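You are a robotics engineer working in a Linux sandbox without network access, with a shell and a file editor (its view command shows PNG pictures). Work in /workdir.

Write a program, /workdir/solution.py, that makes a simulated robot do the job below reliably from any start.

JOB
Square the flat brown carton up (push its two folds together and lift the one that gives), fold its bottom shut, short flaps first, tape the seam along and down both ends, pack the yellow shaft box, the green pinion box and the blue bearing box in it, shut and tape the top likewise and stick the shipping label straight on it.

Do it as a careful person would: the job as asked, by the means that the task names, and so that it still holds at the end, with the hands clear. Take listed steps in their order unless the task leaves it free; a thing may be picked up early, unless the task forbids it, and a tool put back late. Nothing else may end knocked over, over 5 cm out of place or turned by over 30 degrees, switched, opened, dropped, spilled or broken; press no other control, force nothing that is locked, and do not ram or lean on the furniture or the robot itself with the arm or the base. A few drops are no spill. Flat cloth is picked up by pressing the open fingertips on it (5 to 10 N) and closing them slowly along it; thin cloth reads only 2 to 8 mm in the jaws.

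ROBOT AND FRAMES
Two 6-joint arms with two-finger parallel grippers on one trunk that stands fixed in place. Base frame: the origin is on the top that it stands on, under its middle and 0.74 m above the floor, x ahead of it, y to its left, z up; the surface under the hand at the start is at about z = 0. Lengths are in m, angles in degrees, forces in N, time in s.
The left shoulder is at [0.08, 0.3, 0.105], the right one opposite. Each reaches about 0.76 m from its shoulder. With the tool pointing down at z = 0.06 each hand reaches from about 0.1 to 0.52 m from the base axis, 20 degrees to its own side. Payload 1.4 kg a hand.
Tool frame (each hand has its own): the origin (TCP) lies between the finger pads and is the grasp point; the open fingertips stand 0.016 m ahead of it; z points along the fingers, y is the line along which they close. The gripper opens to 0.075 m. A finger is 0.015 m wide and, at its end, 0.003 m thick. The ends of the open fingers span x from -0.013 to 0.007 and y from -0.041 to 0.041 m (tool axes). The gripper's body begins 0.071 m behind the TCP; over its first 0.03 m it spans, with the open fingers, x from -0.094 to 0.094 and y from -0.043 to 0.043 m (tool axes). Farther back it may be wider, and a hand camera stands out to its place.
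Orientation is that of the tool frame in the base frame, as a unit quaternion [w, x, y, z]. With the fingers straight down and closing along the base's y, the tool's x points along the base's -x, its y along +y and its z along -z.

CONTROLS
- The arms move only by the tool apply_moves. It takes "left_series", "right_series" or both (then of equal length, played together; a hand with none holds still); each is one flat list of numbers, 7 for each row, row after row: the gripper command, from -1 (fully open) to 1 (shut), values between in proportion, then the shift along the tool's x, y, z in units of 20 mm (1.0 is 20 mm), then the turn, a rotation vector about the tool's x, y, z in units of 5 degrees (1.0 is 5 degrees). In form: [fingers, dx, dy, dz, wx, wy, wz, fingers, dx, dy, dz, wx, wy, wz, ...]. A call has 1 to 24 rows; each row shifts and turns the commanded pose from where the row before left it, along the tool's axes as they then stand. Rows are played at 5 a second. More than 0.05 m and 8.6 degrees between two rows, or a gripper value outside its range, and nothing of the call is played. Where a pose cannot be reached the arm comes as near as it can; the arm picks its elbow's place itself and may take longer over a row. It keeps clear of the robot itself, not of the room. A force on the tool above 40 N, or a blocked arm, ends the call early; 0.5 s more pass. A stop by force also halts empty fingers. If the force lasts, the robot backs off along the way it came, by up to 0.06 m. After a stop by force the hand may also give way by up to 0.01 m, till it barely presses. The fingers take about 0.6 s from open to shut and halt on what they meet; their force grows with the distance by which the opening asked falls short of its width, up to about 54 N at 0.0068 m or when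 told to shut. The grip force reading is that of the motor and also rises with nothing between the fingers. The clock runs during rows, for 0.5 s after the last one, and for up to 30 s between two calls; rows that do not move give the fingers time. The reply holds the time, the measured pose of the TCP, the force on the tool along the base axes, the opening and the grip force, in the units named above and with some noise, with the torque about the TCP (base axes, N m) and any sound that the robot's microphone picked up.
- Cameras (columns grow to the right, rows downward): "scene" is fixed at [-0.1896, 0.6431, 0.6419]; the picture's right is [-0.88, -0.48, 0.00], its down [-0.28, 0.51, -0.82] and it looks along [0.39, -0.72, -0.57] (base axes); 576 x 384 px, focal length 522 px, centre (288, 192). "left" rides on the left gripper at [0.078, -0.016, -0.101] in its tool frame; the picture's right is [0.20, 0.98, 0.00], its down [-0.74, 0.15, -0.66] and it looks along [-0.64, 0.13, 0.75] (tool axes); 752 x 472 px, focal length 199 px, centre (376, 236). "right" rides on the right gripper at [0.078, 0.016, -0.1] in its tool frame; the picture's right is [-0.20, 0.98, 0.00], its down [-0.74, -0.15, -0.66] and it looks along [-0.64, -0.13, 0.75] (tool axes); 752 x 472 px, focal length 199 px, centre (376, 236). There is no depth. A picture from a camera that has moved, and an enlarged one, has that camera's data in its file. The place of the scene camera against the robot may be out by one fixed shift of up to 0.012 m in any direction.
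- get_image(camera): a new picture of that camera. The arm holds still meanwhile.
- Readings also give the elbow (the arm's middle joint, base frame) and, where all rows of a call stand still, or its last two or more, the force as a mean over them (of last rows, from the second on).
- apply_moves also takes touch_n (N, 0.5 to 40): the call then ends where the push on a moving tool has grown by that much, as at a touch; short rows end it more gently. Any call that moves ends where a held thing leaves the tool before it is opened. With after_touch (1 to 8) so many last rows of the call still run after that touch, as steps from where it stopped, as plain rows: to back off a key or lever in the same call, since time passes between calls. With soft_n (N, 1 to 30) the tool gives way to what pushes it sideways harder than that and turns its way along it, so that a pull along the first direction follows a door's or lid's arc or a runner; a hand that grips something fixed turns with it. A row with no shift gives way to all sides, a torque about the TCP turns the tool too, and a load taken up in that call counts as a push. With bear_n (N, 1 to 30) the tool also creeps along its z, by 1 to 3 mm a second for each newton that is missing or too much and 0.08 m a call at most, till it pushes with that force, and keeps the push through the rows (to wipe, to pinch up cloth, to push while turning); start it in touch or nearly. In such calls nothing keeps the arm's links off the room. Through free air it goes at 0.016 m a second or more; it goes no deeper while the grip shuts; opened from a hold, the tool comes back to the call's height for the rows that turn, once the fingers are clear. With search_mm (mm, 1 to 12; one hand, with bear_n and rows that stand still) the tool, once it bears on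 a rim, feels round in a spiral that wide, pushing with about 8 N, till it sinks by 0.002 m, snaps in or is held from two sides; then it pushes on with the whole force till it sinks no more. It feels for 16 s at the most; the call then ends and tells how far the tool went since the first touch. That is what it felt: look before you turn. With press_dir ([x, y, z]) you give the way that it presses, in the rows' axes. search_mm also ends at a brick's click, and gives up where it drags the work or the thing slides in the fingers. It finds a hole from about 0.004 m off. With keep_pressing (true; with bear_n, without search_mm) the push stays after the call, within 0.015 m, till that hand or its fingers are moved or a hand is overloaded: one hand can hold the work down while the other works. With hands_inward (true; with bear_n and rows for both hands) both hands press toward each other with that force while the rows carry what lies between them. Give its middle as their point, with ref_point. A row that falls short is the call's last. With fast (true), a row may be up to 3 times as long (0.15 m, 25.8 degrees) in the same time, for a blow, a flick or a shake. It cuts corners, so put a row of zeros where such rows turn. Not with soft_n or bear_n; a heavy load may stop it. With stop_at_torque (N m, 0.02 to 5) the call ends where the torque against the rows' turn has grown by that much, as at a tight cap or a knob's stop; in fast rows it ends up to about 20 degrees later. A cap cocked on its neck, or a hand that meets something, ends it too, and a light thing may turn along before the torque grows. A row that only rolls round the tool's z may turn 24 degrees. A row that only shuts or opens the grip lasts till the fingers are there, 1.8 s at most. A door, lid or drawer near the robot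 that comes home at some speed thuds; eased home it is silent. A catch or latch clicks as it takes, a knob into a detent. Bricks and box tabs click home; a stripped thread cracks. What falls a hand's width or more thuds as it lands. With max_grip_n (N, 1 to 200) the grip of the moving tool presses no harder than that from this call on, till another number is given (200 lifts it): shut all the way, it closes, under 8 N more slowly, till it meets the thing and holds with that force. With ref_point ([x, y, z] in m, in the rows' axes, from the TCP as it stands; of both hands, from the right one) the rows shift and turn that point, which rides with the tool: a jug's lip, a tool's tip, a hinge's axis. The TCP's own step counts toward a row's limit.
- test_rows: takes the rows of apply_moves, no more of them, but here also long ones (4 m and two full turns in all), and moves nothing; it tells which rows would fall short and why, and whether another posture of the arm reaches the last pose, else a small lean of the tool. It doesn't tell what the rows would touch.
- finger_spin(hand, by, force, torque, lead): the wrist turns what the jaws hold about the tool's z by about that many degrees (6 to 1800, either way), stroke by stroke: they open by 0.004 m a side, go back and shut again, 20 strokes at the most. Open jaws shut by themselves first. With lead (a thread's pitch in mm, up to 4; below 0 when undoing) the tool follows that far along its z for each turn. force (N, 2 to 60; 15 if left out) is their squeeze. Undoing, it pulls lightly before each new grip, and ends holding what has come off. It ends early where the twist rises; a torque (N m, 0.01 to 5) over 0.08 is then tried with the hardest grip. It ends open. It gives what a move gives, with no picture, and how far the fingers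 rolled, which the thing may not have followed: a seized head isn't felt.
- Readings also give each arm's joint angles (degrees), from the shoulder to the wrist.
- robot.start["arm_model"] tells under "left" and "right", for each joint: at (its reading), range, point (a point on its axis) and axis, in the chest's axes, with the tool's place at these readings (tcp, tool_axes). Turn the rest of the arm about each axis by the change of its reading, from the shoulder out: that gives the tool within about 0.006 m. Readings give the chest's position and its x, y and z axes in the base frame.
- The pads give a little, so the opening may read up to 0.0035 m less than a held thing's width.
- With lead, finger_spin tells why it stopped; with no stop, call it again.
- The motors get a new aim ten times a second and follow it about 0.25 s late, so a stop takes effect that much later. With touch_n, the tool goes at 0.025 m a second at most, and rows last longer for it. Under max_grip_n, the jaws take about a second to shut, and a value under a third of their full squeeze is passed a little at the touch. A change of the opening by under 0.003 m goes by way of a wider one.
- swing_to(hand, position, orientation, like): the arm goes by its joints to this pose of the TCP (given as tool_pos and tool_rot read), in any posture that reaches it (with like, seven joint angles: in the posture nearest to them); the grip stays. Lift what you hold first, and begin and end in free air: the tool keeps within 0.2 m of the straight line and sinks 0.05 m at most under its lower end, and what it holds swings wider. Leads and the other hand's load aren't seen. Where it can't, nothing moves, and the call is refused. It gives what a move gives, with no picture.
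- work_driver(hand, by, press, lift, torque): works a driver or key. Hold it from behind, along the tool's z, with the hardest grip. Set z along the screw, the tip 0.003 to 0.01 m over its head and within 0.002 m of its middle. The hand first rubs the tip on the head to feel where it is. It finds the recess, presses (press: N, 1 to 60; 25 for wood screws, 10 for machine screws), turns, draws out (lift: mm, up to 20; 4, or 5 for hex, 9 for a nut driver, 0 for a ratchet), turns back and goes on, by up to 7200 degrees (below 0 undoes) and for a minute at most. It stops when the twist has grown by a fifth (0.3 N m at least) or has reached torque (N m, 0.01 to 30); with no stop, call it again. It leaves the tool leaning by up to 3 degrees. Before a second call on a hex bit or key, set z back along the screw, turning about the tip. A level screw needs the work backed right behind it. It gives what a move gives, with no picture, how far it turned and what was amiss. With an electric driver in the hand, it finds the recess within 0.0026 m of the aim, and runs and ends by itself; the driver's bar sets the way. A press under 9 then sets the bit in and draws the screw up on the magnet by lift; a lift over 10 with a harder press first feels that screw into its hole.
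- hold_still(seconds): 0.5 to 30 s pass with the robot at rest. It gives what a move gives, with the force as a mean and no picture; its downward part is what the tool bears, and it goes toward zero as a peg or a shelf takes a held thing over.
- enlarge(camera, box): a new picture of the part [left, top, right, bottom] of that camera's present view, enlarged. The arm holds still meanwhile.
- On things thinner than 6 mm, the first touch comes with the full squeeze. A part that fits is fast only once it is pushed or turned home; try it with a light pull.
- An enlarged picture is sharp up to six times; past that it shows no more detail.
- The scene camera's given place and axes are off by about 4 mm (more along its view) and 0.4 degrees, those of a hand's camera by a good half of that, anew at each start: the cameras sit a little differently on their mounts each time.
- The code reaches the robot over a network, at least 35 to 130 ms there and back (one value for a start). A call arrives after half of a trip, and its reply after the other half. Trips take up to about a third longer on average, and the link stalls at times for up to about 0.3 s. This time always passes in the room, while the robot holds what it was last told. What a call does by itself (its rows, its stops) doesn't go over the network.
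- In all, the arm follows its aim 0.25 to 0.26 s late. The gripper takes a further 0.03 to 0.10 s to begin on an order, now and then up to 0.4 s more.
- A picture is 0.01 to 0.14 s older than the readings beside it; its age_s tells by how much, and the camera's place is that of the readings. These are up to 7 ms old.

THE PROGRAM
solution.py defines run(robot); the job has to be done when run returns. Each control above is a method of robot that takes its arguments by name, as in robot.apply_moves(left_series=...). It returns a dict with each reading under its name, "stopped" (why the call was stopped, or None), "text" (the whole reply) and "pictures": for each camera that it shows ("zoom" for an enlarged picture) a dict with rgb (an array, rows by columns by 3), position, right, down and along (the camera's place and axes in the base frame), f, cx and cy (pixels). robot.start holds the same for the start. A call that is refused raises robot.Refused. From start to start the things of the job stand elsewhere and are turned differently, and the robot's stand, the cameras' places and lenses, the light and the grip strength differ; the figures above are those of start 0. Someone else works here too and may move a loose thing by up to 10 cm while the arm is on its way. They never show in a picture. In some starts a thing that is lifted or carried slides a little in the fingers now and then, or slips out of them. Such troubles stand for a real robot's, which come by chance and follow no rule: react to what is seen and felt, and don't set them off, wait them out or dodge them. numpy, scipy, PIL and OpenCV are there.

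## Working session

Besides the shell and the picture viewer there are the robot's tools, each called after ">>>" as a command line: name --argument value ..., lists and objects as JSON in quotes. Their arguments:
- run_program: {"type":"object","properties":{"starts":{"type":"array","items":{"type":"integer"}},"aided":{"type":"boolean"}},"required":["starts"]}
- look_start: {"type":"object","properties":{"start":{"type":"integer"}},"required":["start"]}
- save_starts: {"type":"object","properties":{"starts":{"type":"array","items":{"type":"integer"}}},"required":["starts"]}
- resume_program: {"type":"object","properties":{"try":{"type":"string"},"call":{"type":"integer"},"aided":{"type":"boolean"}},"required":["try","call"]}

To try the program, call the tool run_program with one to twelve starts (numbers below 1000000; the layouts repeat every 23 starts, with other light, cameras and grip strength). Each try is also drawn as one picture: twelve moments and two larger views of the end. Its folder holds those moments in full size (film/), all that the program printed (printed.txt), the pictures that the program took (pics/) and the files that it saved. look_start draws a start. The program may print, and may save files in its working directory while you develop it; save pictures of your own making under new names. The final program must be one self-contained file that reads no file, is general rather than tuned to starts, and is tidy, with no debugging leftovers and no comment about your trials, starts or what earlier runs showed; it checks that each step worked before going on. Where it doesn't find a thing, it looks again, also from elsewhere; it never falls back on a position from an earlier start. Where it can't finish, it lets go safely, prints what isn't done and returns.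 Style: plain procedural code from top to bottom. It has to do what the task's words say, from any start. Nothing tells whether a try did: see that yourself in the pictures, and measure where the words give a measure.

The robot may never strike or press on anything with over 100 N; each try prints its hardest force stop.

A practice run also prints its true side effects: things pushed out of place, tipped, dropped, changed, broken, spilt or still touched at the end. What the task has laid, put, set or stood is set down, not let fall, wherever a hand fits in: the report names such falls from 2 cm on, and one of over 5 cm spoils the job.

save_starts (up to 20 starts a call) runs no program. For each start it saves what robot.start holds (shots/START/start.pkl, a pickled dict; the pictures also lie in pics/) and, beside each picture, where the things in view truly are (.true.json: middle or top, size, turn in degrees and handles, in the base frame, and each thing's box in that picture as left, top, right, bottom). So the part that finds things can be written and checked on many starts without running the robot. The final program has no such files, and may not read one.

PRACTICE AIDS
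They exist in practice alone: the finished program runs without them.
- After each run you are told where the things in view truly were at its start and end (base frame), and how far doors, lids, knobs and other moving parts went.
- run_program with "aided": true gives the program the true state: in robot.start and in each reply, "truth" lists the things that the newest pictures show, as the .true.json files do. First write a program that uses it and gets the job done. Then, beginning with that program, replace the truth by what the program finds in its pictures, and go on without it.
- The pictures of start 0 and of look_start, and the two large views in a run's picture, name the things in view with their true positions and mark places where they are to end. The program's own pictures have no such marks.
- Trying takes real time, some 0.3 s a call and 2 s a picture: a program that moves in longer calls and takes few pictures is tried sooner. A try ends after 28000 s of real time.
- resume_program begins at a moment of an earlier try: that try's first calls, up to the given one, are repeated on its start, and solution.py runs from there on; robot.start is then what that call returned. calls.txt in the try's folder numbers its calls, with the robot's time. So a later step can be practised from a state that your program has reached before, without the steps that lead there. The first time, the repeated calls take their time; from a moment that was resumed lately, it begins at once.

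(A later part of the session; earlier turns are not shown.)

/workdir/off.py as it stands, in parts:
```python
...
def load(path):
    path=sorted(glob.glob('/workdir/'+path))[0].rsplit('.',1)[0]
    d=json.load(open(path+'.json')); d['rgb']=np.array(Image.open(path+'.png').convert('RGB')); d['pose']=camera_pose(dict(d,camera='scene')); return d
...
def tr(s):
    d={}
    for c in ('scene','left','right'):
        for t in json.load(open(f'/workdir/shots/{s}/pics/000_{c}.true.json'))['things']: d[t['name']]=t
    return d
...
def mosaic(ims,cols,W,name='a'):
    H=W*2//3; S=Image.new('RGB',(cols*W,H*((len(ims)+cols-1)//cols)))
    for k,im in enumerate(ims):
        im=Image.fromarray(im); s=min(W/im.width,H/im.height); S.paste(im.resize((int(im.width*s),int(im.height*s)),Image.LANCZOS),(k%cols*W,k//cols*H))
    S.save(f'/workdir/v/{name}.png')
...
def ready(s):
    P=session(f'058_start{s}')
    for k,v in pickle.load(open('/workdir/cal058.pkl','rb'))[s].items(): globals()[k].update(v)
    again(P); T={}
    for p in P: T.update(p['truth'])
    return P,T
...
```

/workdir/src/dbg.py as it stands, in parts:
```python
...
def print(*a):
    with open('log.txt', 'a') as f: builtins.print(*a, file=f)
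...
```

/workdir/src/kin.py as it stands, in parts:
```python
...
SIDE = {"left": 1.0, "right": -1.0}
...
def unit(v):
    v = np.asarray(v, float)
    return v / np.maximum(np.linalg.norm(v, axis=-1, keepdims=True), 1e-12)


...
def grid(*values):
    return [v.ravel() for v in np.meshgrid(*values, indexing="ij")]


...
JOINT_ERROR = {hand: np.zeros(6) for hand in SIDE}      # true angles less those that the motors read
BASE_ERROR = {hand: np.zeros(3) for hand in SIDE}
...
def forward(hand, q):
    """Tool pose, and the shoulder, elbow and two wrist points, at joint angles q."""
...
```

```bash
cd /workdir/src && cat tape.py aid.py dbg.py dbgtail.py; cat ../mk.sh ../off.py
```

```text
# ---------------------------------------------------------------- taping

def seam_frame():
    """In the middle of the carton's upper face, x along the seam and away from the robot."""
    K = CARTON["K"]
    return flat_pose(K[0, 3], K[1, 3], wrap(bearing(K[:3, 0]), 180), K[2, 3] + (HEIGHT + CARD) / 2)


def gun_hold(G):
    """How to hold the gun where it lies: from straight above, or leaning outward as far as the reach asks for."""
    holds = GUN_HOLD @ pose(R=rot(Y, -np.arange(0, 41, 4)))
    return holds[np.argmax(np.minimum(inverse(STATE["taper"], G @ holds)[1], 14))]


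def gun_lifted(T):
    inward = heading(bearing(arm_base(STATE["taper"]) - T[:3, 3]))
    return shifted(T, np.outer((0.025, 0.09), Z) + np.outer((0.01, 0.07), inward))


def take_gun():
    hand = STATE["taper"]
    GRIP[hand] = 0.075
    for _ in range(3):
        seen = PLACE["gun"]
        travel(hand, raised(hand, seen @ gun_hold(seen), 0.07))
        if see_gun(hand) and gap(PLACE["gun"], seen)[0] < 0.02:
            break
    STATE["gun hold"] = gun_hold(PLACE["gun"])
    T = PLACE["gun"] @ STATE["gun hold"]
    GRIP[hand] = 0.06
    go(hand, [raised(hand, T, 0.06), shifted(T, 0.025 * Z), T], 0.08)
    jaws(hand, 0.0, max_grip_n=200)
    if abs(opening(hand) - 0.022) > 0.006:
        raise Slipped("the tape gun is not in the fingers")
    carrying(hand, carried(inv(STATE["gun hold"]), GUN_BALLS), 3.9)
    del WORLD["gun"]
    go(hand, gun_lifted(T), 0.08)


def put_gun_back():
    hand, T = STATE["taper"], STATE["gun home"] @ STATE["gun hold"]
    low, high = gun_lifted(T)
    travel(hand, high)
    go(hand, [low, shifted(T, 0.006 * Z)], 0.08)
    carrying(hand)
    go(hand, T, 0.02)
    jaws(hand, 0.06)
    go(hand, [shifted(T, 0.025 * Z), raised(hand, T, 0.07)])
    set_gun_at(STATE["gun home"])


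def gun_pose(S, x, z, lean, ahead=0.0, up=0.0):
    """The command that brings the roller to a place in the seam's plane and lets it press ahead and upward."""
    T = S @ pose((x, 0, z), rot(Y, -lean) @ np.column_stack([-X, Z, Y])) @ STATE["gun hold"]
    return pressing(STATE["taper"], T, (at(S, (x, 0, z)), S[:3, :3] @ (ahead, 0, up)))


# The roller's way: place along the seam, height over it, the handle's slope, and the push ahead and upward.
# It rounds the carton's edges with little force, for there the soft arm lets it run away.
OUT = LENGTH / 2 + CARD + ROLLER
ONTO_THE_END = [(-OUT - 0.025, -0.058, 76, 0, 0), (-OUT, -0.058, 76, 1, 0), (-OUT, -0.058, 76, 5.5, 0)]
UP_THE_END = [(-OUT, -0.014, 76, 5.5, 0.5), (-OUT, 0, 76, 3.5, 0.5), (-OUT, 0.016, 76, 3.5, 0.3)]
OVER_THE_EDGE = [(-OUT + 0.028, ROLLER, 76, 0, -1), (-OUT + 0.028, ROLLER, 76, 0.3, -6), (-0.07, ROLLER, 78, 0.5, -6.5)]
ALONG_THE_SEAM = [(0, ROLLER, 68, 0.5, -6.5), (0.06, ROLLER, 54, 0.5, -6.5), (0.108, ROLLER, 40, 0.3, -6)]
DOWN_THE_END = [(OUT - ROLLER, ROLLER, 35, 0, -2.5), (OUT + 0.008, 0.004, 32, 0, -1), (OUT + 0.006, -0.018, 28, 0, -0.5),
                (OUT, -0.018, 25, -5.5, -0.5), (OUT, -0.05, 25, -5.5, -0.5), (OUT, -0.08, 27, -5.5, -0.5)]
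CUT_OFF = [(OUT, -0.08, slope, -4, 0) for slope in (45, 53, 60, 66)]


def swept(S, way):
    """The balls that the arm with the gun fills on a way."""
    hand = STATE["taper"]
    poses = np.array([gun_pose(S, *step[:3]) for step in way])
    return arm_balls(hand, inverse(hand, poses)[0], gripper_balls(hand)).reshape(-1, 4)


def roll(way, hold):
    """Lead the gun along a way while the other hand keeps pressing; returns what was heard."""
    S, heard = seam_frame(), ""
    for step in way:
        for _ in range(2):
            stopped = move({STATE["taper"]: gun_pose(S, *step), STATE["packer"]: hold}, 0.05, 22)
            heard += STATE["reply"].get("heard", "")
            gunlog(step)  # DBG
            if not stopped:
                break
    return heard


def roller():
    return (inv(seam_frame()) @ tool(STATE["taper"]) @ inv(STATE["gun hold"]))[:3, 3]


def hold_down(spots, towards, width, push, way):
    """Press the free hand's open fingers on the carton, where the gun will pass them by.

    Returns the pose that presses, the one that touches, and one above that."""
    hand, S = STATE["packer"], seam_frame()
    k, toward, tilt = grid(range(len(spots)), towards, np.arange(10, 61, 5))
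    options = S @ touching(np.array(spots)[k], pointing(toward, tilt, 0), -Z, width)
    above = 0.03 if CARTON[upper_end()][1] > 80 else 0.065
    blocks = [carton_at(**{upper_end(): [90] * 4}) + things("carton")] * 2
    high, low = best_option(hand, np.stack([shifted(options, above * Z), options], 1), width, blocks,
                            [swept(S, way) + (0, 0, 0, 0.015)] * 2, tilt / 150)
    GRIP[hand] = width
    travel(hand, high)
    pressed = pressing(hand, low, (at(low, TIP), -push * Z))
    go(hand, [low, pressed], 0.06)
    set_carton(**{upper_end(): [90] * 4})
    sh("hold", [hand])  # DBG
    return [pressed, low, shifted(low, 0.03 * Z)]


def tape_seam():
    taper, holder = STATE["taper"], STATE["packer"]
    travel(holder, rest_pose(holder))
    for _ in range(4):
        try:
            take_gun()
            travel(taper, gun_pose(seam_frame(), -OUT - 0.04, 0, 76))
            break
        except Slipped:
            carrying(taper)
            see_gun(taper) or see_gun("scene")
    mark("gun ready")  # DBG
    lay_tape()
    travel(holder, rest_pose(holder))
    see_carton()
    put_gun_back()


def lay_tape():
    holder = STATE["packer"]
    hold = hold_down([(0.088, 0, 0)], np.arange(-35, 36, 5), 0.075, 14, ONTO_THE_END + UP_THE_END + OVER_THE_EDGE)
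    see_carton()
    roll(ONTO_THE_END, hold[0])
    roll(UP_THE_END, hold[0])
    if roller()[0] < -OUT + 0.012:
        raise Trouble("the roller did not get over the edge")
    roll(OVER_THE_EDGE, hold[0])
    go(holder, hold[1:], 0.08)
    see_carton()
    hold = hold_down([(x, -0.063, 0) for x in (-0.03, 0, 0.03)], np.arange(70, 111, 10), 0.06, 14, OVER_THE_EDGE + ALONG_THE_SEAM + DOWN_THE_END)
    roll(ALONG_THE_SEAM + DOWN_THE_END, hold[0])
    for step in CUT_OFF:
        if "snap" in roll([step], hold[0]):
            break
    roll([(OUT + 0.05, -0.06, step[2], 0, 0), (OUT + 0.05, 0.03, 58, 0, 0)], hold[0])
    go(holder, hold[1:], 0.08)


def shut_and_tape():
    crease_short_flaps()
    see_carton()
    mark("short flaps")  # DBG
    bring(level_pose(SEAM_HEADING))
    mark("yawed")  # DBG
    crease_long_flaps()
    see_carton()
    mark("long flaps")  # DBG
    tape_seam()
    mark("taped")  # DBG

BOXES = {"yellow shaft box": (0.165, 0.036, 0.034), "green pinion box": (0.054, 0.054, 0.03), "blue bearing box": (0.052, 0.052, 0.02)}
PLACE = {}
def put(name, T, size):
    PLACE[name] = T
    WORLD[name] = [block(T, size)]
def see_box(name, camera):
    take(camera); t = truth().get(name)
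    if t: put(name, pose(t['centre'], rot(Z, t['yaw'])), BOXES[name])
    return bool(t)
def see_carton():
    c = true_carton()
    if not c['fresh']: take('scene'); c = true_carton()
    set_carton(K=c['K'], corner=c['corner'], bottom=list(c['bottom']), top=list(c['top']))
def set_gun_at(G):
    PLACE['gun'] = G; WORLD['gun'] = [block(G @ pose([-0.1415,0.0505,0]), (0.307,0.125,0.058))]; STATE.setdefault('gun home', G)
def set_gun(t): set_gun_at(pose(t['centre'], rot(Z, t['yaw'])) @ pose([0.1415,-0.0505,0]))
def see_gun(camera):
    take(camera); t = truth().get('red tape gun')
    if t: set_gun(t)
    return bool(t)
def survey():
    if 'scene' not in STATE['robot'].start['pictures']:
        for c in ('left','right','scene'): take(c)
    see_carton()
    for n, t in SEEN.items():
        if n in BOXES or n in ('leaflet','label feeder'): put(n, pose(t['centre'], rot(Z, t['yaw'])), t['size'])
    if 'red tape gun' in SEEN: set_gun(SEEN['red tape gun'])
    STATE['taper'] = 'left' if 'gun' not in PLACE or PLACE['gun'][1,3] > 0 else 'right'
    STATE['packer'] = OTHER[STATE['taper']]
def find_boxes():
    hand = STATE['packer']
    if all(n in PLACE for n in BOXES): return
    travel(hand, pose([0.3, 0.25*SIDE[hand], 0.2], pointing(-10*SIDE[hand], 15, 0)))
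    for n in BOXES:
        if n not in PLACE: see_box(n, hand)
TABLE = {5: {'left': [0.2, -0.2, 0.1, 5.3, -0.8, -1.8, 0.0214, -0.0003, -0.0082], 'right': [0.3, -0.3, -0.1, 1.5, -0.2, -1.2, 0.0049, -0.002, -0.0053]}, 7: {'left': [0.2, 0.2, -0.3, 0.6, -0.4, 0.8, 0.0003, 0.0006, -0.0025], 'right': [-0.4, -0.0, 0.0, -1.8, 1.8, 0.2, -0.0085, -0.0027, -0.0006]}, 11: {'left': [0.1, 0.0, -0.0, 0.0, -0.8, 1.6, -0.001, 0.003, -0.0021], 'right': [-0.1, -0.1, 0.3, 1.9, 1.1, -0.3, 0.0081, -0.0028, -0.0034]}, 12: {'left': [0.2, -0.1, 0.1, 2.0, -0.3, 1.8, 0.0077, 0.001, -0.004], 'right': [-0.0, 0.1, -0.2, -2.4, -1.0, 0.8, -0.0119, 0.0034, -0.0004]}, 14: {'left': [-0.4, 0.0, 0.0, 2.5, 0.8, -0.1, 0.0094, -0.0002, -0.0043], 'right': [-0.3, -0.3, 0.1, 2.3, 1.7, 1.9, 0.009, -0.0017, -0.0056]}}
def known_errors(s):
    for h in SIDE:
        told = TOLD[h]; JOINT_ERROR[h], BASE_ERROR[h] = np.array(TABLE[s][h][:6]), np.array(TABLE[s][h][6:]); AIM[h] = as_true(h, told)

import time, pickle, json
np.set_printoptions(precision=4, suppress=True, linewidth=200)
T0 = time.time()
import builtins
def print(*a):
    with open('log.txt', 'a') as f: builtins.print(*a, file=f)
SEEN = {}
def truth():
    t = {t['name'].replace('flat brown carton','c'): t for t in STATE.get('truth') or []}
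    return t
_note = note
def note(reply):
    if 'truth' in reply:
        STATE['truth'] = reply['truth']; SEEN.update(truth())
    odd = [l for l in reply['text'].splitlines() if not re.match(r'(heard: (rip|snap|, )*$|clock|left_|right_|chest|stopped|stops so far|(left|right) joints allow)', l)]
    if odd: print('   TEXT', f"{reply['clock']:.0f}", ' / '.join(odd)[:300])
    return _note(reply)
REC = []
_play = play
def play(tracks, **o):
    snap(STATE['robot'].n)
    why = _play(tracks, **o)
    r = STATE['reply']
    for h in tracks: REC.append((h, r['clock'], AIM[h], tool(h), r[h+'_ft_force'], r[h+'_ft_torque'], why))
    return why
WN = ('right','front','left','back')
CT = dict(corner=2.0, bottom=[0.]*4, top=[0.]*4)
def true_carton():
    """K, corner, bottom, top from the truth"""
    t = truth()
    for n in ('left','right','back'):
        if f'c {n} wall' in t: CT['corner'] = 180 - t[f'c {n} wall']['now'] if n == 'back' else t[f'c {n} wall']['now']
    for e in ('bottom','top'):
        for k, n in enumerate(WN):
            if f'c {n} {e} flap' in t: CT[e][k] = t[f'c {n} {e} flap']['now']
    B = carton_blocks(pose(), CT['corner'], CT['bottom'], CT['top']); a, b = [], []
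    for k, n in enumerate(WN):
        w = t.get('c' if n == 'front' else f'c {n} wall')
        if w: a.append(B[k][0][:3,3]); b.append(w['centre'])
        for j, e, s in ((4,'bottom',-1),(8,'top',1)):
            w = t.get(f'c {n} {e} flap')
            if w:
                a += [B[j+k][0][:3,3], at(B[j+k][0], -s*FLAP/2*Z)]; b += [w['centre'], w['pivot']]
    if len(a) >= 4:
        a, b = np.array(a), np.array(b)
        if np.linalg.svd(a - a.mean(0))[1][1] > 0.03:
            R, rs = Rotation.align_vectors(b - b.mean(0), a - a.mean(0)); R = R.as_matrix()
            CT['K'] = pose(b.mean(0) - R @ a.mean(0), R); CT['res'] = rs; CT['fresh'] = True
            return CT
    CT['fresh'] = False
    return CT
def cs():
    c = true_carton(); t = truth()
    if not c['fresh']: return '(no carton)'
    K = c['K']; f = lambda e: ','.join(f"{c[e][k]:.0f}" + ('' if f'c {n} {e} flap' in t else '?') for k, n in enumerate(WN))
    up = K[2,:3]; k = np.argmax(np.abs(up))
    return f"K{K[:3,3].round(3)} yaw{bearing(K[:3,0] if k else K[:3,1]):.0f} up{'+' if up[k]>0 else '-'}{'xyz'[k]}~{np.degrees(np.arccos(min(1,abs(up[k])))):.0f} c{c['corner']:.0f} b[{f('bottom')}] t[{f('top')}]" + (f" RES{c['res']:.3f}" if c['res'] > 0.008 else '')
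def sh(tag, hands=('left','right'), things=True):
    r = STATE['reply']
    s = f"[{r['clock']:.0f}s/{time.time()-T0:.0f}] {tag}:"
    for h in hands:
        s += f" {h[0]}{np.round(at(tool(h),TIP),3)} e{np.round(lag(h)*1000).astype(int)} {gap(tool(h),AIM[h])[1]:.0f}d F{np.round(force(h)).astype(int)}" + (f" w{opening(h):.4f}" if abs(opening(h)-GRIP[h])>0.001 else '')
    print(re.sub(r' +', ' ', s + (' | ' + cs() if things and truth() else '')).replace('[ ','['))
def zoom(p, size=0.5):
    sc = STATE.get('scene0')
    if sc is None:
        sc = STATE['robot'].start['pictures'].get('scene')
        sc = dict(sc, pose=camera_pose(dict(sc,camera='scene'))) if sc else take('scene')
        STATE['scene0'] = sc
    u, v = project(sc, p); w = size / 2 * sc['f'] / np.linalg.norm(sc['pose'][:3,3] - p); w = min(w, 288); h = w * 2 / 3
    u = np.clip(u, w, 576 - w); v = np.clip(v, h, 384 - h)
    return take('scene', [u - w, v - h, u + w, v + h])
def tp(p, head=0, tilt=0, roll=0):
    return pose(p, pointing(head, tilt, roll))
def chk(hand, Ts):
    for T in np.reshape(Ts, (-1,4,4)):
        q, m = inverse(hand, T)
        if m < 1: print('UNREACHABLE', hand, T[:3,3], q.round(0), round(m,1))
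    return Ts
KNOWN=('yellow shaft box','green pinion box','blue bearing box','label feeder','leaflet','shipping label')
def others():
    for n,t in truth().items():
        if n not in KNOWN and n != 'red tape gun' and not n.startswith('c ') and n!='c': print('      ',{k:v for k,v in t.items() if k not in ('size','foot_top_z') or 'gun' not in n})
    r=STATE['reply']; e={k: v for k, v in r.items() if k not in ('truth','text','pictures','clock','stopped') and not k.startswith(('left','right','chest','stop'))}
    if e: print('      ',e)
def true_world():
    for n, t in SEEN.items():
        if n != 'c' and not n.startswith('c ') and 'size' in t and 'centre' in t: WORLD[n] = [block(pose(t['centre'], rot(Z, t['yaw'])), t['size'])]
    c = true_carton()
    if 'K' in c: WORLD['carton'] = carton_blocks(c['K'], c['corner'], c['bottom'], c['top'])
    return c
L, R = ['left'], ['right']
def sync():
    c = true_world()
    if not c['fresh']: take('scene'); c = true_world()
    set_carton(K=c['K'], corner=c['corner'], bottom=list(c['bottom']), top=list(c['top'])); return c['K']
def pic(size=0.7): zoom(CARTON['K'][:3,3]+0.05*Z,size)
def wait(t): note(STATE['robot'].hold_still(seconds=t))
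def gunlog(step):
    h=STATE['taper']; S=seam_frame(); G=inv(S)@tool(h)@inv(STATE['gun hold']); t=truth().get('red tape gun'); c=true_carton()
    print(re.sub(r' +',' ',f"#{STATE['robot'].n} d{((G[:3,3]-(step[0],0,step[1]))*1000).round()} a{np.degrees(np.arctan2(-G[2,0],-G[0,0])):.0f} err{t and (1000*(at(inv(S),t['centre'])-at(G,(-.1415,.0505,0)))).round()} K{(at(inv(S),c['K'][:3,3])[:2]*1000).round()} {wrap(bearing(c['K'][:3,0])-bearing(S[:3,0]),180):.0f} {STATE['reply'].get('heard','')}".replace('. ',' ').replace('.]',']').replace('[ ','[')))
PICS = []
_take = take
def take(camera, box=None):
    p = _take(camera, box); r = STATE['reply']
    c = true_carton() if STATE.get('truth') else {}
    PICS.append(dict({k: v for k, v in p.items() if np.size(v) < 50}, n=getattr(STATE['robot'], 'n', 0), tag=STATE.get('tag'), box=box, truth=truth(), carton=pickle.loads(pickle.dumps(c)),
                     reply={k: v for k, v in r.items() if k not in ('pictures', 'truth', 'text')}))
    return p
def true_pose(name, T=None):
    t = (T or SEEN).get({GUN: 'red tape gun'}.get(name, name))
    if not t: return None
    P = pose(t['centre'], rot(Z, t['yaw'] + 90 * (name == LABEL)))
    return P @ pose([0.1415, -0.0505, 0]) if name == GUN else P
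def dbg_thing(name, T, alike, pictures):
    U = true_pose(name); c = (-0.18, 0.03, 0) if name == GUN else (0, 0, 0)
    print('   saw', name, pictures[0]['camera'] if len(pictures) == 1 else len(pictures), T[:2, 3].round(3), f'{alike:.2f}', *(() if U is None else ('err', ((at(T, c) - at(U, c))[:2] * 1000).round().astype(int), round(wrap(bearing(T[:3, 0]) - bearing(U[:3, 0])), 1))))

_run = run
SNAPS = {}
def snap(n):
    keep = {k: v for k, v in STATE.items() if k not in ('robot', 'reply', 'why', 'scene0', 'truth')}
    SNAPS[n] = pickle.dumps({'n': n, 'STATE': keep, **{k: globals()[k] for k in ('AIM', 'TOLD', 'WEIGHT', 'GRIP', 'LOAD', 'WORLD', 'CARTON', 'PLACE', 'SEEN', 'CT', 'HOME', 'EYE', 'JOINT_ERROR', 'BASE_ERROR') if k in globals()}})
class Counting:
    def __init__(s, robot, n): s.__dict__.update(robot=robot, n=n, start=robot.start, Refused=robot.Refused)
    def __getattr__(s, name):
        def call(**k):
            s.n in SNAPS or snap(s.n); reply = getattr(s.robot, name)(**k); s.n += 1
            return reply
        return call
def mark(tag): STATE['tag'] = tag; print(f"== call {STATE['robot'].n}: {tag}")
def run(robot):
    import traceback, base64, zlib
    saved = pickle.loads(zlib.decompress(base64.b64decode(SAVED))) if 'SAVED' in globals() else None
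    robot = Counting(robot, saved['n'] if saved else 0)
    if saved:
        connect(robot)
        for k, v in saved.items():
            if k != 'n': globals()[k].update(v)
        if 'TOLD' not in saved: TOLD.update({h: as_read(h, AIM[h]) for h in SIDE})
    try: _run(robot)
    except Exception: print(''.join([l for l in traceback.format_exc().splitlines(True) if '^^' not in l and '~~' not in l][-9:])[-1200:])
    snap(robot.n); mark('end')
    pickle.dump(REC, open('rec.pkl', 'wb')); pickle.dump(SNAPS, open('snaps.pkl', 'wb')); pickle.dump(PICS, open('pics.pkl', 'wb'))
#!/bin/bash
# usage: mk.sh exp.py [run call] -> solution.py = lib + debug + experiment (+ state saved at that call)
cd /workdir
cat $(cat parts.txt) src/dbg.py "$1" src/dbgtail.py > solution.py
if [ -n "$2" ]; then python3 - "$2" "$3" >> solution.py <<'P'
import sys,glob,pickle,base64,zlib
s=pickle.load(open(sorted(glob.glob(f'runs/{sys.argv[1]}*/snaps.pkl'))[-1],'rb'))[int(sys.argv[2])]
print('SAVED =',repr(base64.b64encode(zlib.compress(s)).decode()))
P
fi
python3 -c "import ast;ast.parse(open('/workdir/solution.py').read())"
date +%T
# offline helpers
import json,glob,pickle,sys,os
from PIL import Image
for f in open('/workdir/parts.txt').read().split(): exec(open('/workdir/'+f).read())
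np.set_printoptions(precision=4,suppress=True,linewidth=200)
def load(path):
    path=sorted(glob.glob('/workdir/'+path))[0].rsplit('.',1)[0]
    d=json.load(open(path+'.json')); d['rgb']=np.array(Image.open(path+'.png').convert('RGB')); d['pose']=camera_pose(dict(d,camera='scene')); return d
def tp(p, head=0, tilt=0, roll=0):
    return pose(p, rot(Z, head) @ rot(Y, 180 - tilt) @ rot(Z, -roll))
def save(im,name='a'): Image.fromarray(im).save(f'/workdir/v/{name}.png')
def fake(ql=None,qr=None):
    """offline robot state"""
    r={'clock':0}
    for h,q in (('left',ql),('right',qr)):
        T=forward(h,rest_pose(h) if q is None else q)[0]; x,y,z,w=Rotation.from_matrix(T[:3,:3]).as_quat()
        r[h+'_tool_pos']=T[:3,3]; r[h+'_tool_rot']=[w,x,y,z]; r[h+'_width']=0.0; carrying(h); set_aim(h,T); GRIP[h]=0.075
    STATE['reply']=r
def cam(eye,look=(0.22,0,0.12),f=700,W=480,H=400):
    z=unit(np.subtract(look,eye)); R=frame(z,-Z if abs(z[2])<0.99 else -X); return dict(pose=pose(eye,R),f=f,cx=W/2,cy=H/2,W=W,H=H)
def render(c,balls,blocks):
    W,H=c['W'],c['H']; d=unit(rays(c,np.stack(np.meshgrid(np.arange(W),np.arange(H)),-1))); e=c['pose'][:3,3]
    t=np.where(d[...,2]<0,-e[2]/np.minimum(d[...,2],-1e-6),9); P=e+d*t[...,None]
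    im=np.zeros((H,W,3))+(150+20*((np.floor(P[...,0]*10)+np.floor(P[...,1]*10))%2))[...,None]; dep=t.copy(); light=unit([0.3,-0.5,0.8])
    for T,h in blocks:
        o=at(inv(T),e); dd=d@T[:3,:3]; dd=np.where(np.abs(dd)<1e-9,1e-9,dd); t1=(-h-o)/dd; t2=(h-o)/dd; lo=np.minimum(t1,t2); tn=lo.max(-1); ok=(tn<np.maximum(t1,t2).min(-1))&(tn<dep)&(tn>0)
        s=0.55+0.45*np.abs(T[:3,:3].T@light)[lo.argmax(-1)]; im[ok]=s[ok][:,None]*[220,160,90]; dep[ok]=tn[ok]
    for B,col in zip(balls,([90,120,255],[90,220,120],[255,80,80],[200,200,200])):
        for b in B:
            u,v=project(c,b[:3]); r=b[3]*c['f']/max(0.05,np.linalg.norm(b[:3]-e))*1.4+2; sl=np.s_[max(0,int(v-r)):max(0,int(v+r)),max(0,int(u-r)):max(0,int(u+r))]
            m=d[sl]@(b[:3]-e); disc=m**2-np.sum((b[:3]-e)**2)+b[3]**2; tn=m-np.sqrt(np.maximum(disc,0)); ok=(disc>0)&(tn<dep[sl])
            n=(e+d[sl]*tn[...,None]-b[:3])/b[3]; im[sl][ok]=(0.6+0.4*(n@light))[ok][:,None]*col; dep[sl][ok]=tn[ok]
    return im.clip(0,255).astype(np.uint8)
def body(hand,T,w=0.0,load=np.zeros((0,4))):
    return arm_balls(hand,inverse(hand,T)[0],np.vstack([finger_balls(w),palm_balls(hand),load]))
def tr(s):
    d={}
    for c in ('scene','left','right'):
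        for t in json.load(open(f'/workdir/shots/{s}/pics/000_{c}.true.json'))['things']: d[t['name']]=t
    return d
def restore(run,n):
    S=pickle.load(open(sorted(glob.glob(f'/workdir/runs/{run}*/snaps.pkl'))[-1],'rb')); v=pickle.loads(S[n]); fake()
    for k,x in v.items():
        if k!='n' and k in globals(): globals()[k].update(x)
    r=STATE['reply']
    for h in SIDE:
        T=as_read(h,AIM[h]); x,y,z,w=Rotation.from_matrix(T[:3,:3]).as_quat(); r[h+'_tool_pos']=T[:3,3]; r[h+'_tool_rot']=[w,x,y,z]; r[h+'_width']=GRIP[h]
def recs(run,t0,t1,hand=None):
    for h,c,A,T,F,M,why in pickle.load(open(sorted(glob.glob(f'/workdir/runs/{run}*/rec.pkl'))[-1],'rb')):
        if t0<=c<=t1 and hand in (None,h): print(h[0],round(c),A[:3,3].round(3),inverse(h,A)[0].round().astype(int),round(inverse(h,A)[1]),(inverse(h,T)[0]-inverse(h,A)[0]).round().astype(int),np.round(F).astype(int),(why or '')[:30])
def pics(run, rgb=True):
    d=sorted(glob.glob(f'/workdir/runs/{run}'))[-1]; P=pickle.load(open(d+'/pics.pkl','rb'))
    fs=sorted(glob.glob(d+'/pics/*.png'),key=lambda f:int(os.path.basename(f).split('_')[0]))[-len(P):]
    for p,f in zip(P,fs):
        j=json.load(open(f[:-3]+'json')); assert np.allclose(j['position'],p['position'],atol=1e-3) and abs(j['f']-p['f'])<1,(f,p['n'])
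        p['file']=f
        if rgb: p['rgb']=np.array(Image.open(f).convert('RGB'))
    return P
def mosaic(ims,cols,W,name='a'):
    H=W*2//3; S=Image.new('RGB',(cols*W,H*((len(ims)+cols-1)//cols)))
    for k,im in enumerate(ims):
        im=Image.fromarray(im); s=min(W/im.width,H/im.height); S.paste(im.resize((int(im.width*s),int(im.height*s)),Image.LANCZOS),(k%cols*W,k//cols*H))
    S.save(f'/workdir/v/{name}.png')
class Rb: pass
def session(run):
    """pictures of a run, prepared with no errors known"""
    s=int(run.split('start')[1]); fake(); r=Rb(); f=glob.glob(f'/workdir/runs/{run}/start.pkl'); r.start=pickle.load(open(f[0] if f else f'/workdir/shots/{s}/start.pkl','rb')); connect(r)
    for h in SIDE: JOINT_ERROR[h]=np.zeros(6); BASE_ERROR[h]=np.zeros(3)
    for c in CAMERA_ERROR: CAMERA_ERROR[c]=pose()
    P=pics(run); again(P); return P
def again(P):
    for p in P:
        STATE['reply']=p['reply']
        for h in SIDE: GRIP[h]=opening(h)
        prepared(p)
def ready(s):
    P=session(f'058_start{s}')
    for k,v in pickle.load(open('/workdir/cal058.pkl','rb'))[s].items(): globals()[k].update(v)
    again(P); T={}
    for p in P: T.update(p['truth'])
    return P,T
SEEN={}
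exec('def true_pose'+open('/workdir/src/dbg.py').read().split('def true_pose')[1])
```

```bash
cd /workdir && cat /tmp/v1.py; cat exp/e30.py; cat exp/e28.py exp/e29.py; cat dry.py; cat ed.py
```

```text
exec(open('/workdir/off.py').read())
import time
for s in (5,7,11,12,14,0,2,4,13,19):
    P,T=ready(s); SEEN.clear(); SEEN.update(T); learn_tints(P); t=time.time(); print(s)
    for n in LOOKS: spot_in(n,P[:20],np.array([0.1,0,0]),0.9)
print(time.time()-t)
def run(robot):
    connect(robot)
    for h,s in SIDE.items():
        mark('cal')
        for q in ((10,-20,85,85,0,0),(-35,-20,85,85,0,0),(-35,-20,80,60,0,0),(-20,-20,80,65,0,-80),(25,-20,80,65,0,-80),(10,-20,85,80,40,0),(10,-20,85,80,-40,0),(25,-20,80,65,0,80),(65,-20,80,65,0,80),(55,-20,85,85,0,0)):
            travel(h,np.array(q)*(s,1,1,1,s,s)); wait(0.5); take(h)
    mark('scene'); take('scene')
    for p in ((0.2,0.0,0),(0.2,0.45,0),(0.2,-0.4,0)): zoom(np.array(p),0.9)
    for h in SIDE: travel(h,rest_pose(h))
    take('scene')
def lab(tag):
    t=truth().get('shipping label'); sh(tag,['left'],False); print('     ',{k:v for k,v in (t or {}).items() if k!='name'},STATE['reply'].get('heard',''))
def run(robot):
    h='left'; t=SEEN['shipping label']; Lb=pose(t['centre'],rot(Z,t['yaw']+90))
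    z=pointing(-30,66,0)[:,2]; y=np.cross(z,Y)
    Ts=np.array([Lb@placing(np.array([-0.037,-0.003,0]),frame(z,s*y)) for s in (1,-1)])
    T=best_option(h,Ts[:,None],0.03,[things()])[0]; print(inverse(h,T))
    STATE['label hold']=inv(Lb)@T
    GRIP[h]=0.03; travel(h,shifted(T,-0.035*T[:3,2])); go(h,T,0.04); lab('in'); zoom(Lb[:3,3],0.3); take(h,[250,130,500,287])
    jaws(h,0.0,max_grip_n=200); lab('shut'); zoom(Lb[:3,3],0.3); mark('shut')
    for d in ((0.01,0.01),(0.02,0.02),(0.03,0.04),(0.04,0.08)):
        go(h,shifted(T,-d[0]*Lb[:3,0]+d[1]*Z),0.03); lab(str(d)); zoom(Lb[:3,3]+0.02*Z,0.3)
    take(h,[200,100,550,320]); mark('lifted')
def lab(tag,hands=('left',)):
    t=truth().get('shipping label'); sh(tag,hands,False); S=seam_frame()
    print('     ',t and ((1000*at(inv(S),t['centre'])).round(), round(wrap(t['yaw']-bearing(S[:3,0]),90)), t['tilt'], t['foot_top_z']),STATE['reply'].get('heard',''))
def run(robot):
    h='left'; S=seam_frame(); b=27
    H=inv(pose((-0.037,-0.003,0),rot(Y,b)))@STATE['label hold']
    carrying(h,carried(inv(H),np.vstack([string_of((0,y,0),(0.08,y,-0.015),0.012,4) for y in (-0.028,0.028)])))
    P=lambda x,z,b=b: S@pose((0.05+x,-0.047-0.003,z),rot(Y,b))@H
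    travel(h,P(-0.069,0.08)); lab('above'); pic(0.4)
    for x,z in ((-0.069,0.055),(-0.074,0.043),(-0.081,0.028),(-0.085,0.010)):
        go(h,P(x,z),0.03); lab(str(z))
    pic(0.4); mark('laid'); carrying(h)
    toward,tilt=grid(np.arange(70,111,10),np.arange(10,41,5))
    o=S@touching(np.array([0.018,-0.047,0]),pointing(toward,tilt,0),-Z,0.03)
    high,low=best_option('right',np.stack([shifted(o,0.03*Z),o],1),0.03,[things()]*2,[body_now(h)]*2)
    GRIP['right']=0.03; travel('right',high); go('right',[low,pressing('right',low,(at(low,TIP),-8*Z))],0.05); lab('pressed',SIDE); pic(0.4); mark('pressed')
    jaws(h,0.01); lab('open'); pic(0.4)
    for d in (0.01,0.02,0.04):
        go(h,P(-0.085-d,0.012+0.3*d),0.03); lab(f'back {d}'); pic(0.4)
    go('right',[low,high],0.05); lab('free'); travel('right',rest_pose('right')); pic(0.4); lab('end')
# kinematic dry run: python3 dry.py START [-q]
import sys,json,pickle,time,builtins
start=int(sys.argv[1]); quiet='-q' in sys.argv
exec(compile(open('/workdir/solution.py').read(),'solution.py','exec'))
def print(*a):
    s=' '.join(map(str,a))
    if not quiet or any(w in s for w in ('clipped','Error','Trouble','File','not done')): builtins.print(s[:170])
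class Fake:
    class Refused(Exception): pass
    def __init__(s):
        s.start=pickle.load(open(f'/workdir/shots/{start}/start.pkl','rb'))
        s.truth={}
        for c in ('scene','left','right'):
            for t in json.load(open(f'/workdir/shots/{start}/pics/000_{c}.true.json'))['things']: s.truth[t['name']]=t
        s.start['truth']=list(s.truth.values()); s.r=dict(s.start); STATE['reply']=s.r; s.T={h:tool(h) for h in SIDE}; s.calls=0
        if 'SAVED' in globals():
            import zlib,base64; v=pickle.loads(zlib.decompress(base64.b64decode(SAVED))); s.T=dict(v.get('TOLD',v['AIM'])); s.start=s.reply(); s.w=0.022
    def reply(s):
        s.calls+=1
        for h in SIDE:
            x,y,z,w=Rotation.from_matrix(s.T[h][:3,:3]).as_quat(); s.r[h+'_tool_pos']=s.T[h][:3,3].copy(); s.r[h+'_tool_rot']=[w,x,y,z]
        s.r['text']=''; return dict(s.r)
    def apply_moves(s,fast=False,**k):
        for h in SIDE:
            if h+'_series' in k:
                rows=np.reshape(k[h+'_series'],(-1,7))
                for r in rows:
                    if np.linalg.norm(r[1:4])*0.02>0.05*(3 if fast else 1) or np.linalg.norm(r[4:])*5>8.6*(3 if fast else 1) or abs(r[0])>1: raise s.Refused(f'row {r}')
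                    s.T[h]=s.T[h]@pose(r[1:4]*0.02,turned_by(np.radians(r[4:]*5)))
                s.r[h+'_width']=(1-r[0])*0.0375
                if r[0]>0.99:
                    near=[n for n in BOXES if n in PLACE and np.linalg.norm(PLACE[n][:3,3]-AIM[h][:3,3])<0.03]
                    if near: s.w=BOXES[near[0]][1]
                    elif 'gun' in PLACE and gap(PLACE['gun']@GUN_HOLD,AIM[h])[0]<0.03: s.w=0.022
                    elif not len(LOAD[h]): continue
                    s.r[h+'_width']=s.w
        s.r['clock']+=len(rows)*0.2+0.6; return s.reply()
    def hold_still(s,seconds): s.r['clock']+=seconds; return s.reply()
    def get_image(s,camera): return {'pictures':{camera:s.start['pictures'][camera]}}
    def enlarge(s,camera,box): return {'pictures':{'zoom':s.start['pictures'][camera]}}
_sc=see_carton
def see_carton(*a,**k):
    if CARTON['K'] is None: return _sc()
    who=sys._getframe(1).f_code.co_name; C=lying_frame()
    if who=='draw_to_middle': set_carton(K=sys._getframe(1).f_locals['goal']@inv(C)@CARTON['K'])
    if who=='square_up': set_carton(corner=88.,K=pose(C[:3,3]+0.089*Z,CARTON['K'][:3,:3]))
def see_box(n,c):
    if n not in PLACE: put(n,flat_pose(0.3,-0.3,0,0.01),BOXES[n])
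    return True
def gunlog(s): pass
def sh(tag,*a): print(f"[{STATE['reply']['clock']:.0f}s/{time.time()-T0:.0f}]",tag)
import os; os.chdir('/tmp')
f=Fake(); run(f); builtins.print(start,'clock',round(f.r['clock']),'calls',f.calls,'cpu',round(time.time()-T0))
def sub(f,a,b,n=1):
    s=open(f).read(); assert a in s,(f,a); open(f,'w').write(s.replace(a,b) if n==0 else s.replace(a,b,n))
def cut(f,a,b,new=''):
    """replace from the start of a up to the start of b (or the end)"""
    s=open(f).read(); i=s.index(a); j=s.index(b,i+1) if b else len(s); open(f,'w').write(s[:i]+new+s[j:])
```

```bash
cd /workdir && cat > /tmp/m.py <<'E'
exec(open('/workdir/off.py').read())
ims=[]
for s in (5,0):
    P,T=ready(s)
    ims+=[P[k]['rgb'] for k in (0,1,9,10,11,20)]
mosaic(ims,3,520)
E
python3 /tmp/m.py
```

```text
(no output)
```

View /workdir/v/a.png

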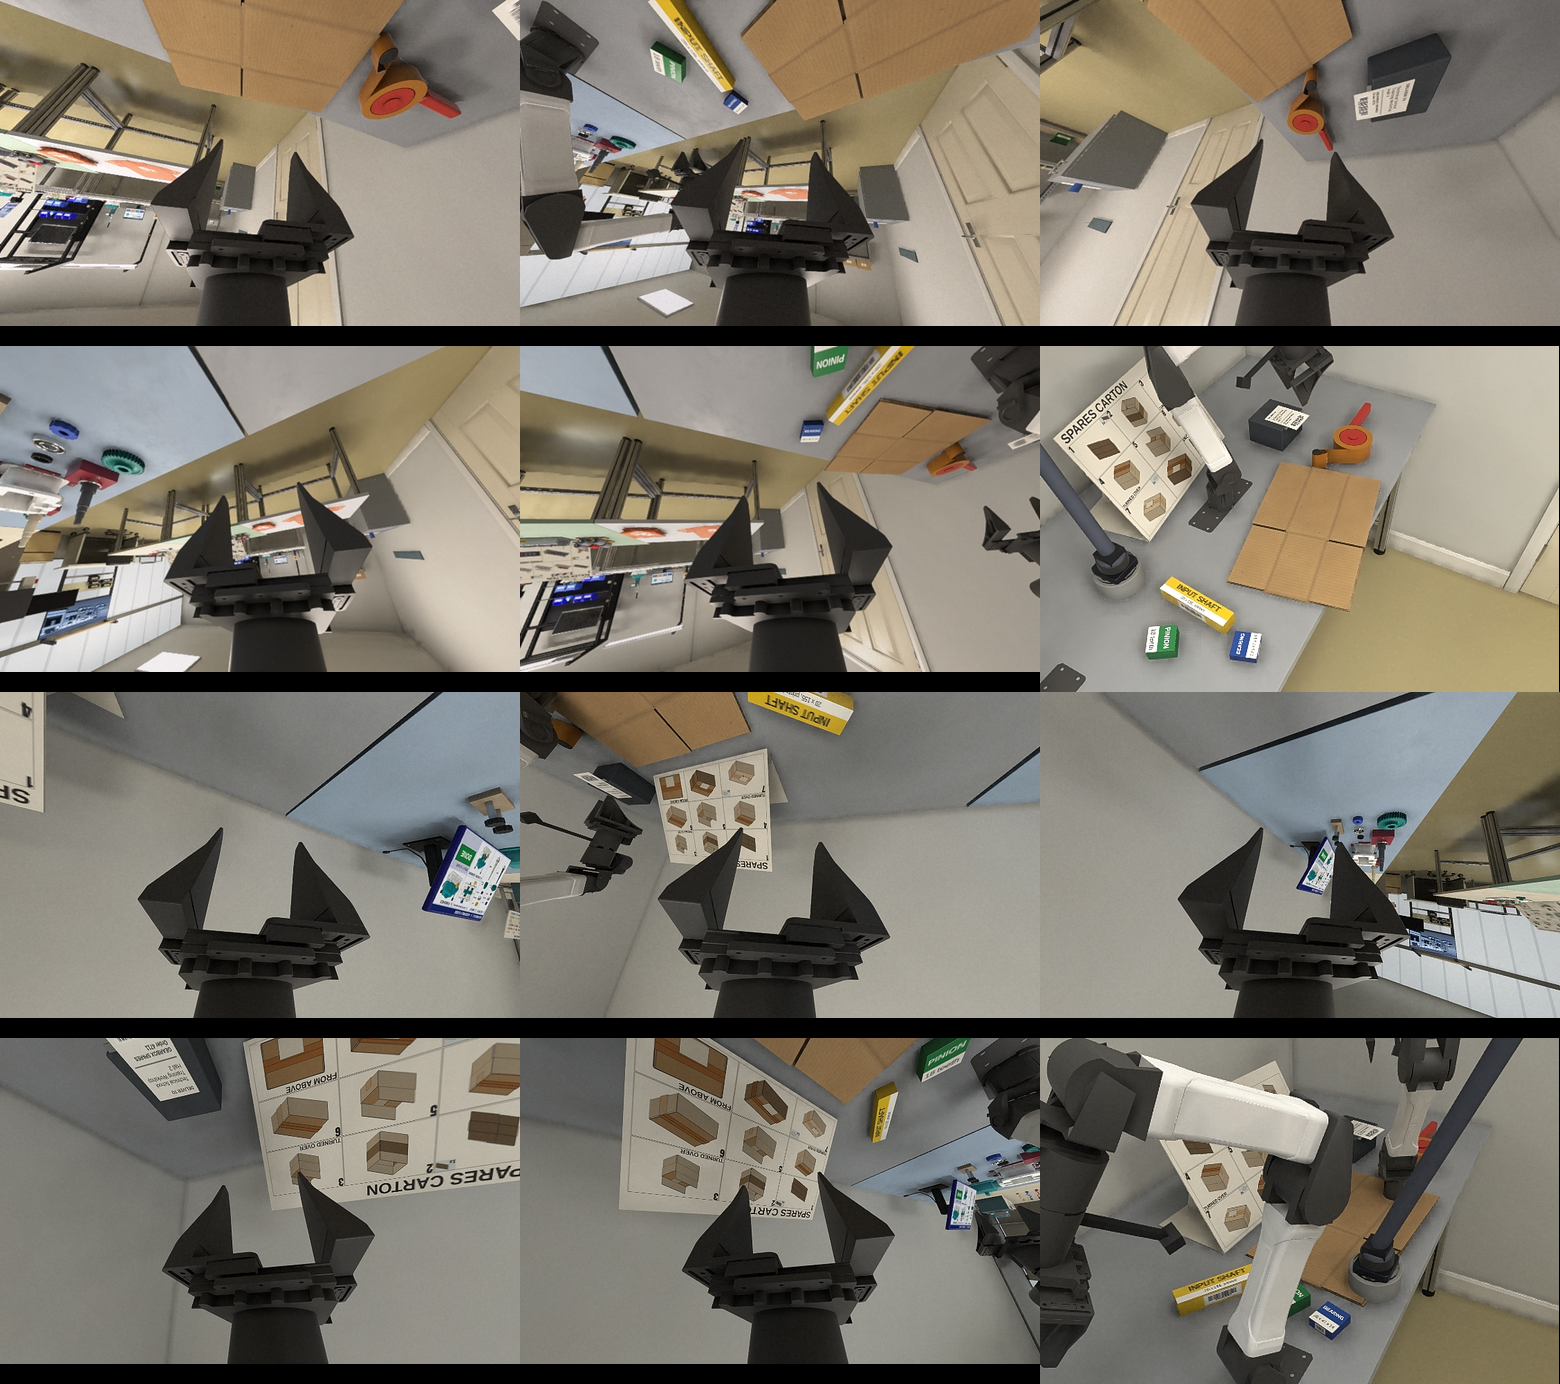

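```bash
cd /workdir && cat > /tmp/m.py <<'E'
exec(open('/workdir/off.py').read())
for s in range(23):
    t=tr(s); st=pickle.load(open(f'shots/{s}/start.pkl','rb')); p=st['pictures']['scene']
    g=lambda n: np.round(t[n]['centre'][:2],2) if n in t else None
    print(s,'cam',np.round(p['position'],2),'Y',g('yellow shaft box'),'G',g('green pinion box'),'B',g('blue bearing box'),'gun',g('red tape gun'),'lab',g('shipping label'),np.round(st['left_tool_pos'],2),np.round(st['right_tool_pos'],2))
P,T=ready(5)
for h in SIDE: JOINT_ERROR[h]*=0; BASE_ERROR[h]*=0
q=np.column_stack(grid(range(-30,41,10),range(-40,21,10),range(50,121,10),range(30,81,10),range(-70,71,10),range(-110,111,10))).astype(float)
for h in ('left',):
  for eye in ((0.25,0.3,0.4),(0.3,0.33,0.35),(0.2,0.3,0.42)):
    Tq=forward(h,q)[0]; C=Tq@EYE[h]; d=unit(np.array([0.25,0,0.08])-C[:,:3,3]); seen=np.einsum('nji,nj->ni',C[:,:3,:3],d)
    cost=np.linalg.norm(C[:,:3,3]-eye,axis=1)/0.05+np.degrees(np.arccos(seen@unit((0,-0.45,1))))/10
    for k in np.argsort(cost)[:3]: print(h,q[k],C[k,:3,3].round(2),Tq[k,:3,3].round(2),(seen[k,:2]/seen[k,2]*199).round(),cost[k].round(1))
E
python3 /tmp/m.py
```

```text
0 cam [-0.19  0.64  0.64] Y [0.24 0.16] G [0.12 0.12] B [0.03 0.13] gun [ 0.07 -0.53] lab [ 0.22 -0.47] [0.4  0.3  0.13] [ 0.24 -0.46  0.13]
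1 cam [ 0.47 -0.45  0.84] Y [ 0.19 -0.24] G [ 0.19 -0.07] B [ 0.33 -0.1 ] gun [0.23 0.64] lab [0.04 0.55] [0.4  0.3  0.13] [ 0.39 -0.3   0.12]
2 cam [-0.43 -0.47  0.78] Y [0.25 0.25] G [0.16 0.14] B [0.04 0.13] gun [ 0.16 -0.55] lab [ 0.32 -0.42] [0.4  0.3  0.12] [ 0.38 -0.41  0.12]
3 cam [ 0.49 -0.34  0.92] Y [ 0.2  -0.11] G [ 0.09 -0.13] B [0.2  0.03] gun [0.28 0.69] lab [0.09 0.6 ] [0.4  0.3  0.11] [ 0.4  -0.3   0.12]
4 cam [ 0.64 -0.41  0.8 ] Y [ 0.1 -0.1] G None B [ 0.22 -0.05] gun None lab [0.   0.66] [0.4  0.3  0.11] [ 0.4  -0.3   0.12]
5 cam [ 0.62 -0.37  0.85] Y [0.19 0.02] G [ 0.18 -0.08] B [ 0.33 -0.02] gun [0.26 0.67] lab [0.08 0.61] [0.4  0.3  0.12] [ 0.4  -0.3   0.11]
6 cam [ 0.57 -0.42  0.8 ] Y [ 0.15 -0.09] G [ 0.32 -0.15] B [ 0.32 -0.06] gun [0.23 0.59] lab [0.04 0.5 ] [0.4  0.3  0.11] [ 0.4  -0.3   0.12]
7 cam [ 0.5  -0.37  0.89] Y [ 0.21 -0.03] G [ 0.28 -0.18] B [ 0.18 -0.16] gun [0.28 0.69] lab [0.09 0.6 ] [0.4  0.3  0.12] [ 0.4  -0.3   0.12]
8 cam [ 0.53 -0.37  0.87] Y [ 0.08 -0.15] G [ 0.21 -0.16] B [ 0.18 -0.  ] gun [0.28 0.64] lab [0.09 0.55] [0.4  0.3  0.11] [ 0.4  -0.3   0.12]
9 cam [ 0.58 -0.28  0.92] Y [ 0.38 -0.09] G [ 0.28 -0.07] B [0.18 0.03] gun [0.28 0.69] lab [0.09 0.6 ] [0.4  0.3  0.11] [ 0.4  -0.3   0.12]
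10 cam [ 0.58 -0.36  0.86] Y [ 0.13 -0.13] G [ 0.38 -0.13] B [ 0.26 -0.04] gun [0.28 0.64] lab [0.09 0.55] [0.4  0.3  0.12] [ 0.4  -0.3   0.12]
11 cam [ 0.89 -0.77  1.4 ] Y [ 0.23 -0.07] G [ 0.28 -0.26] B [ 0.16 -0.21] gun [0.23 0.64] lab [0.04 0.55] [0.4  0.3  0.11] [ 0.4  -0.3   0.12]
12 cam [-0.27  0.32  0.87] Y [0.29 0.07] G [0.12 0.11] B [0.24 0.25] gun [ 0.13 -0.62] lab [ 0.31 -0.51] [0.4  0.3  0.12] [ 0.3  -0.3   0.13]
13 cam [ 0.75 -0.75  1.48] Y [ 0.29 -0.21] G [ 0.19 -0.05] B [ 0.14 -0.19] gun [0.23 0.64] lab [0.04 0.55] [0.4  0.3  0.11] [ 0.4  -0.3   0.12]
14 cam [ 1.06 -0.73  1.31] Y [ 0.16 -0.06] G [ 0.16 -0.23] B [ 0.28 -0.07] gun [0.23 0.64] lab [0.04 0.55] [0.4  0.3  0.11] [ 0.4  -0.3   0.12]
15 cam [ 0.58 -0.39  0.85] Y [0.32 0.02] G [ 0.38 -0.18] B [ 0.18 -0.16] gun [0.28 0.69] lab [0.09 0.6 ] [0.4  0.3  0.11] [ 0.4  -0.3   0.12]
16 cam [ 0.66 -0.75  1.52] Y [ 0.19 -0.22] G None B [ 0.26 -0.05] gun [0.23 0.64] lab [0.04 0.55] [0.4  0.3  0.11] [ 0.4  -0.3   0.12]
17 cam [ 0.76 -0.74  1.49] Y [ 0.15 -0.21] G [ 0.25 -0.09] B [ 0.15 -0.05] gun [0.23 0.64] lab [0.04 0.55] [0.4  0.3  0.11] [ 0.4  -0.3   0.12]
18 cam [ 0.59 -0.28  0.92] Y [ 0.12 -0.11] G [0.23 0.03] B [ 0.35 -0.2 ] gun [0.28 0.69] lab [0.09 0.6 ] [0.39 0.3  0.12] [ 0.4  -0.3   0.12]
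19 cam [ 1.03 -0.84  1.27] Y [ 0.2  -0.24] G [ 0.31 -0.3 ] B None gun [0.28 0.59] lab [0.09 0.5 ] [0.4  0.3  0.12] [ 0.4  -0.3   0.12]
20 cam [ 0.9  -0.84  1.34] Y [ 0.22 -0.2 ] G [ 0.15 -0.04] B [ 0.32 -0.01] gun [0.23 0.64] lab [0.04 0.55] [0.4  0.3  0.11] [ 0.4  -0.3   0.12]
21 cam [ 0.33 -0.48  0.85] Y [ 0.14 -0.09] G None B [ 0.32 -0.09] gun [0.23 0.64] lab [0.04 0.55] [0.4  0.3  0.11] [ 0.4  -0.3   0.12]
22 cam [ 0.62 -0.31  0.86] Y [ 0.18 -0.19] G [ 0.2  -0.03] B [ 0.32 -0.02] gun [0.23 0.64] lab [0.04 0.55] [0.39 0.3  0.11] [ 0.4  -0.3   0.12]
left [ -30.  -40.  100.   80.  -20. -110.] [0.25 0.29 0.36] [0.23 0.18 0.3 ] [-25. -75.] 1.5
left [ -30.  -40.  100.   80.  -20. -100.] [0.24 0.31 0.35] [0.22 0.19 0.3 ] [-27. -79.] 1.8
left [ -30.  -40.  100.   80.  -10. -110.] [0.25 0.31 0.38] [0.24 0.21 0.3 ] [-18. -38.] 2.0
left [ -20.  -30.  100.   80.  -30. -110.] [0.29 0.29 0.32] [0.26 0.18 0.27] [-25. -72.] 1.8
left [ -20.  -40.  110.   80.  -30. -110.] [0.25 0.31 0.3 ] [0.22 0.19 0.25] [  0. -74.] 1.9
left [ -30.  -30.  100.   80.  -20. -100.] [0.27 0.28 0.32] [0.25 0.17 0.27] [-10. -64.] 1.9
left [ -30.  -40.  100.   80.  -20. -110.] [0.25 0.29 0.36] [0.23 0.18 0.3 ] [-25. -75.] 2.3
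left [ -30.  -40.  100.   80.  -20. -100.] [0.24 0.31 0.35] [0.22 0.19 0.3 ] [-27. -79.] 2.4
left [ -30.  -40.   90.   80.  -20. -100.] [0.23 0.31 0.4 ] [0.22 0.19 0.36] [-70. -91.] 2.5
```

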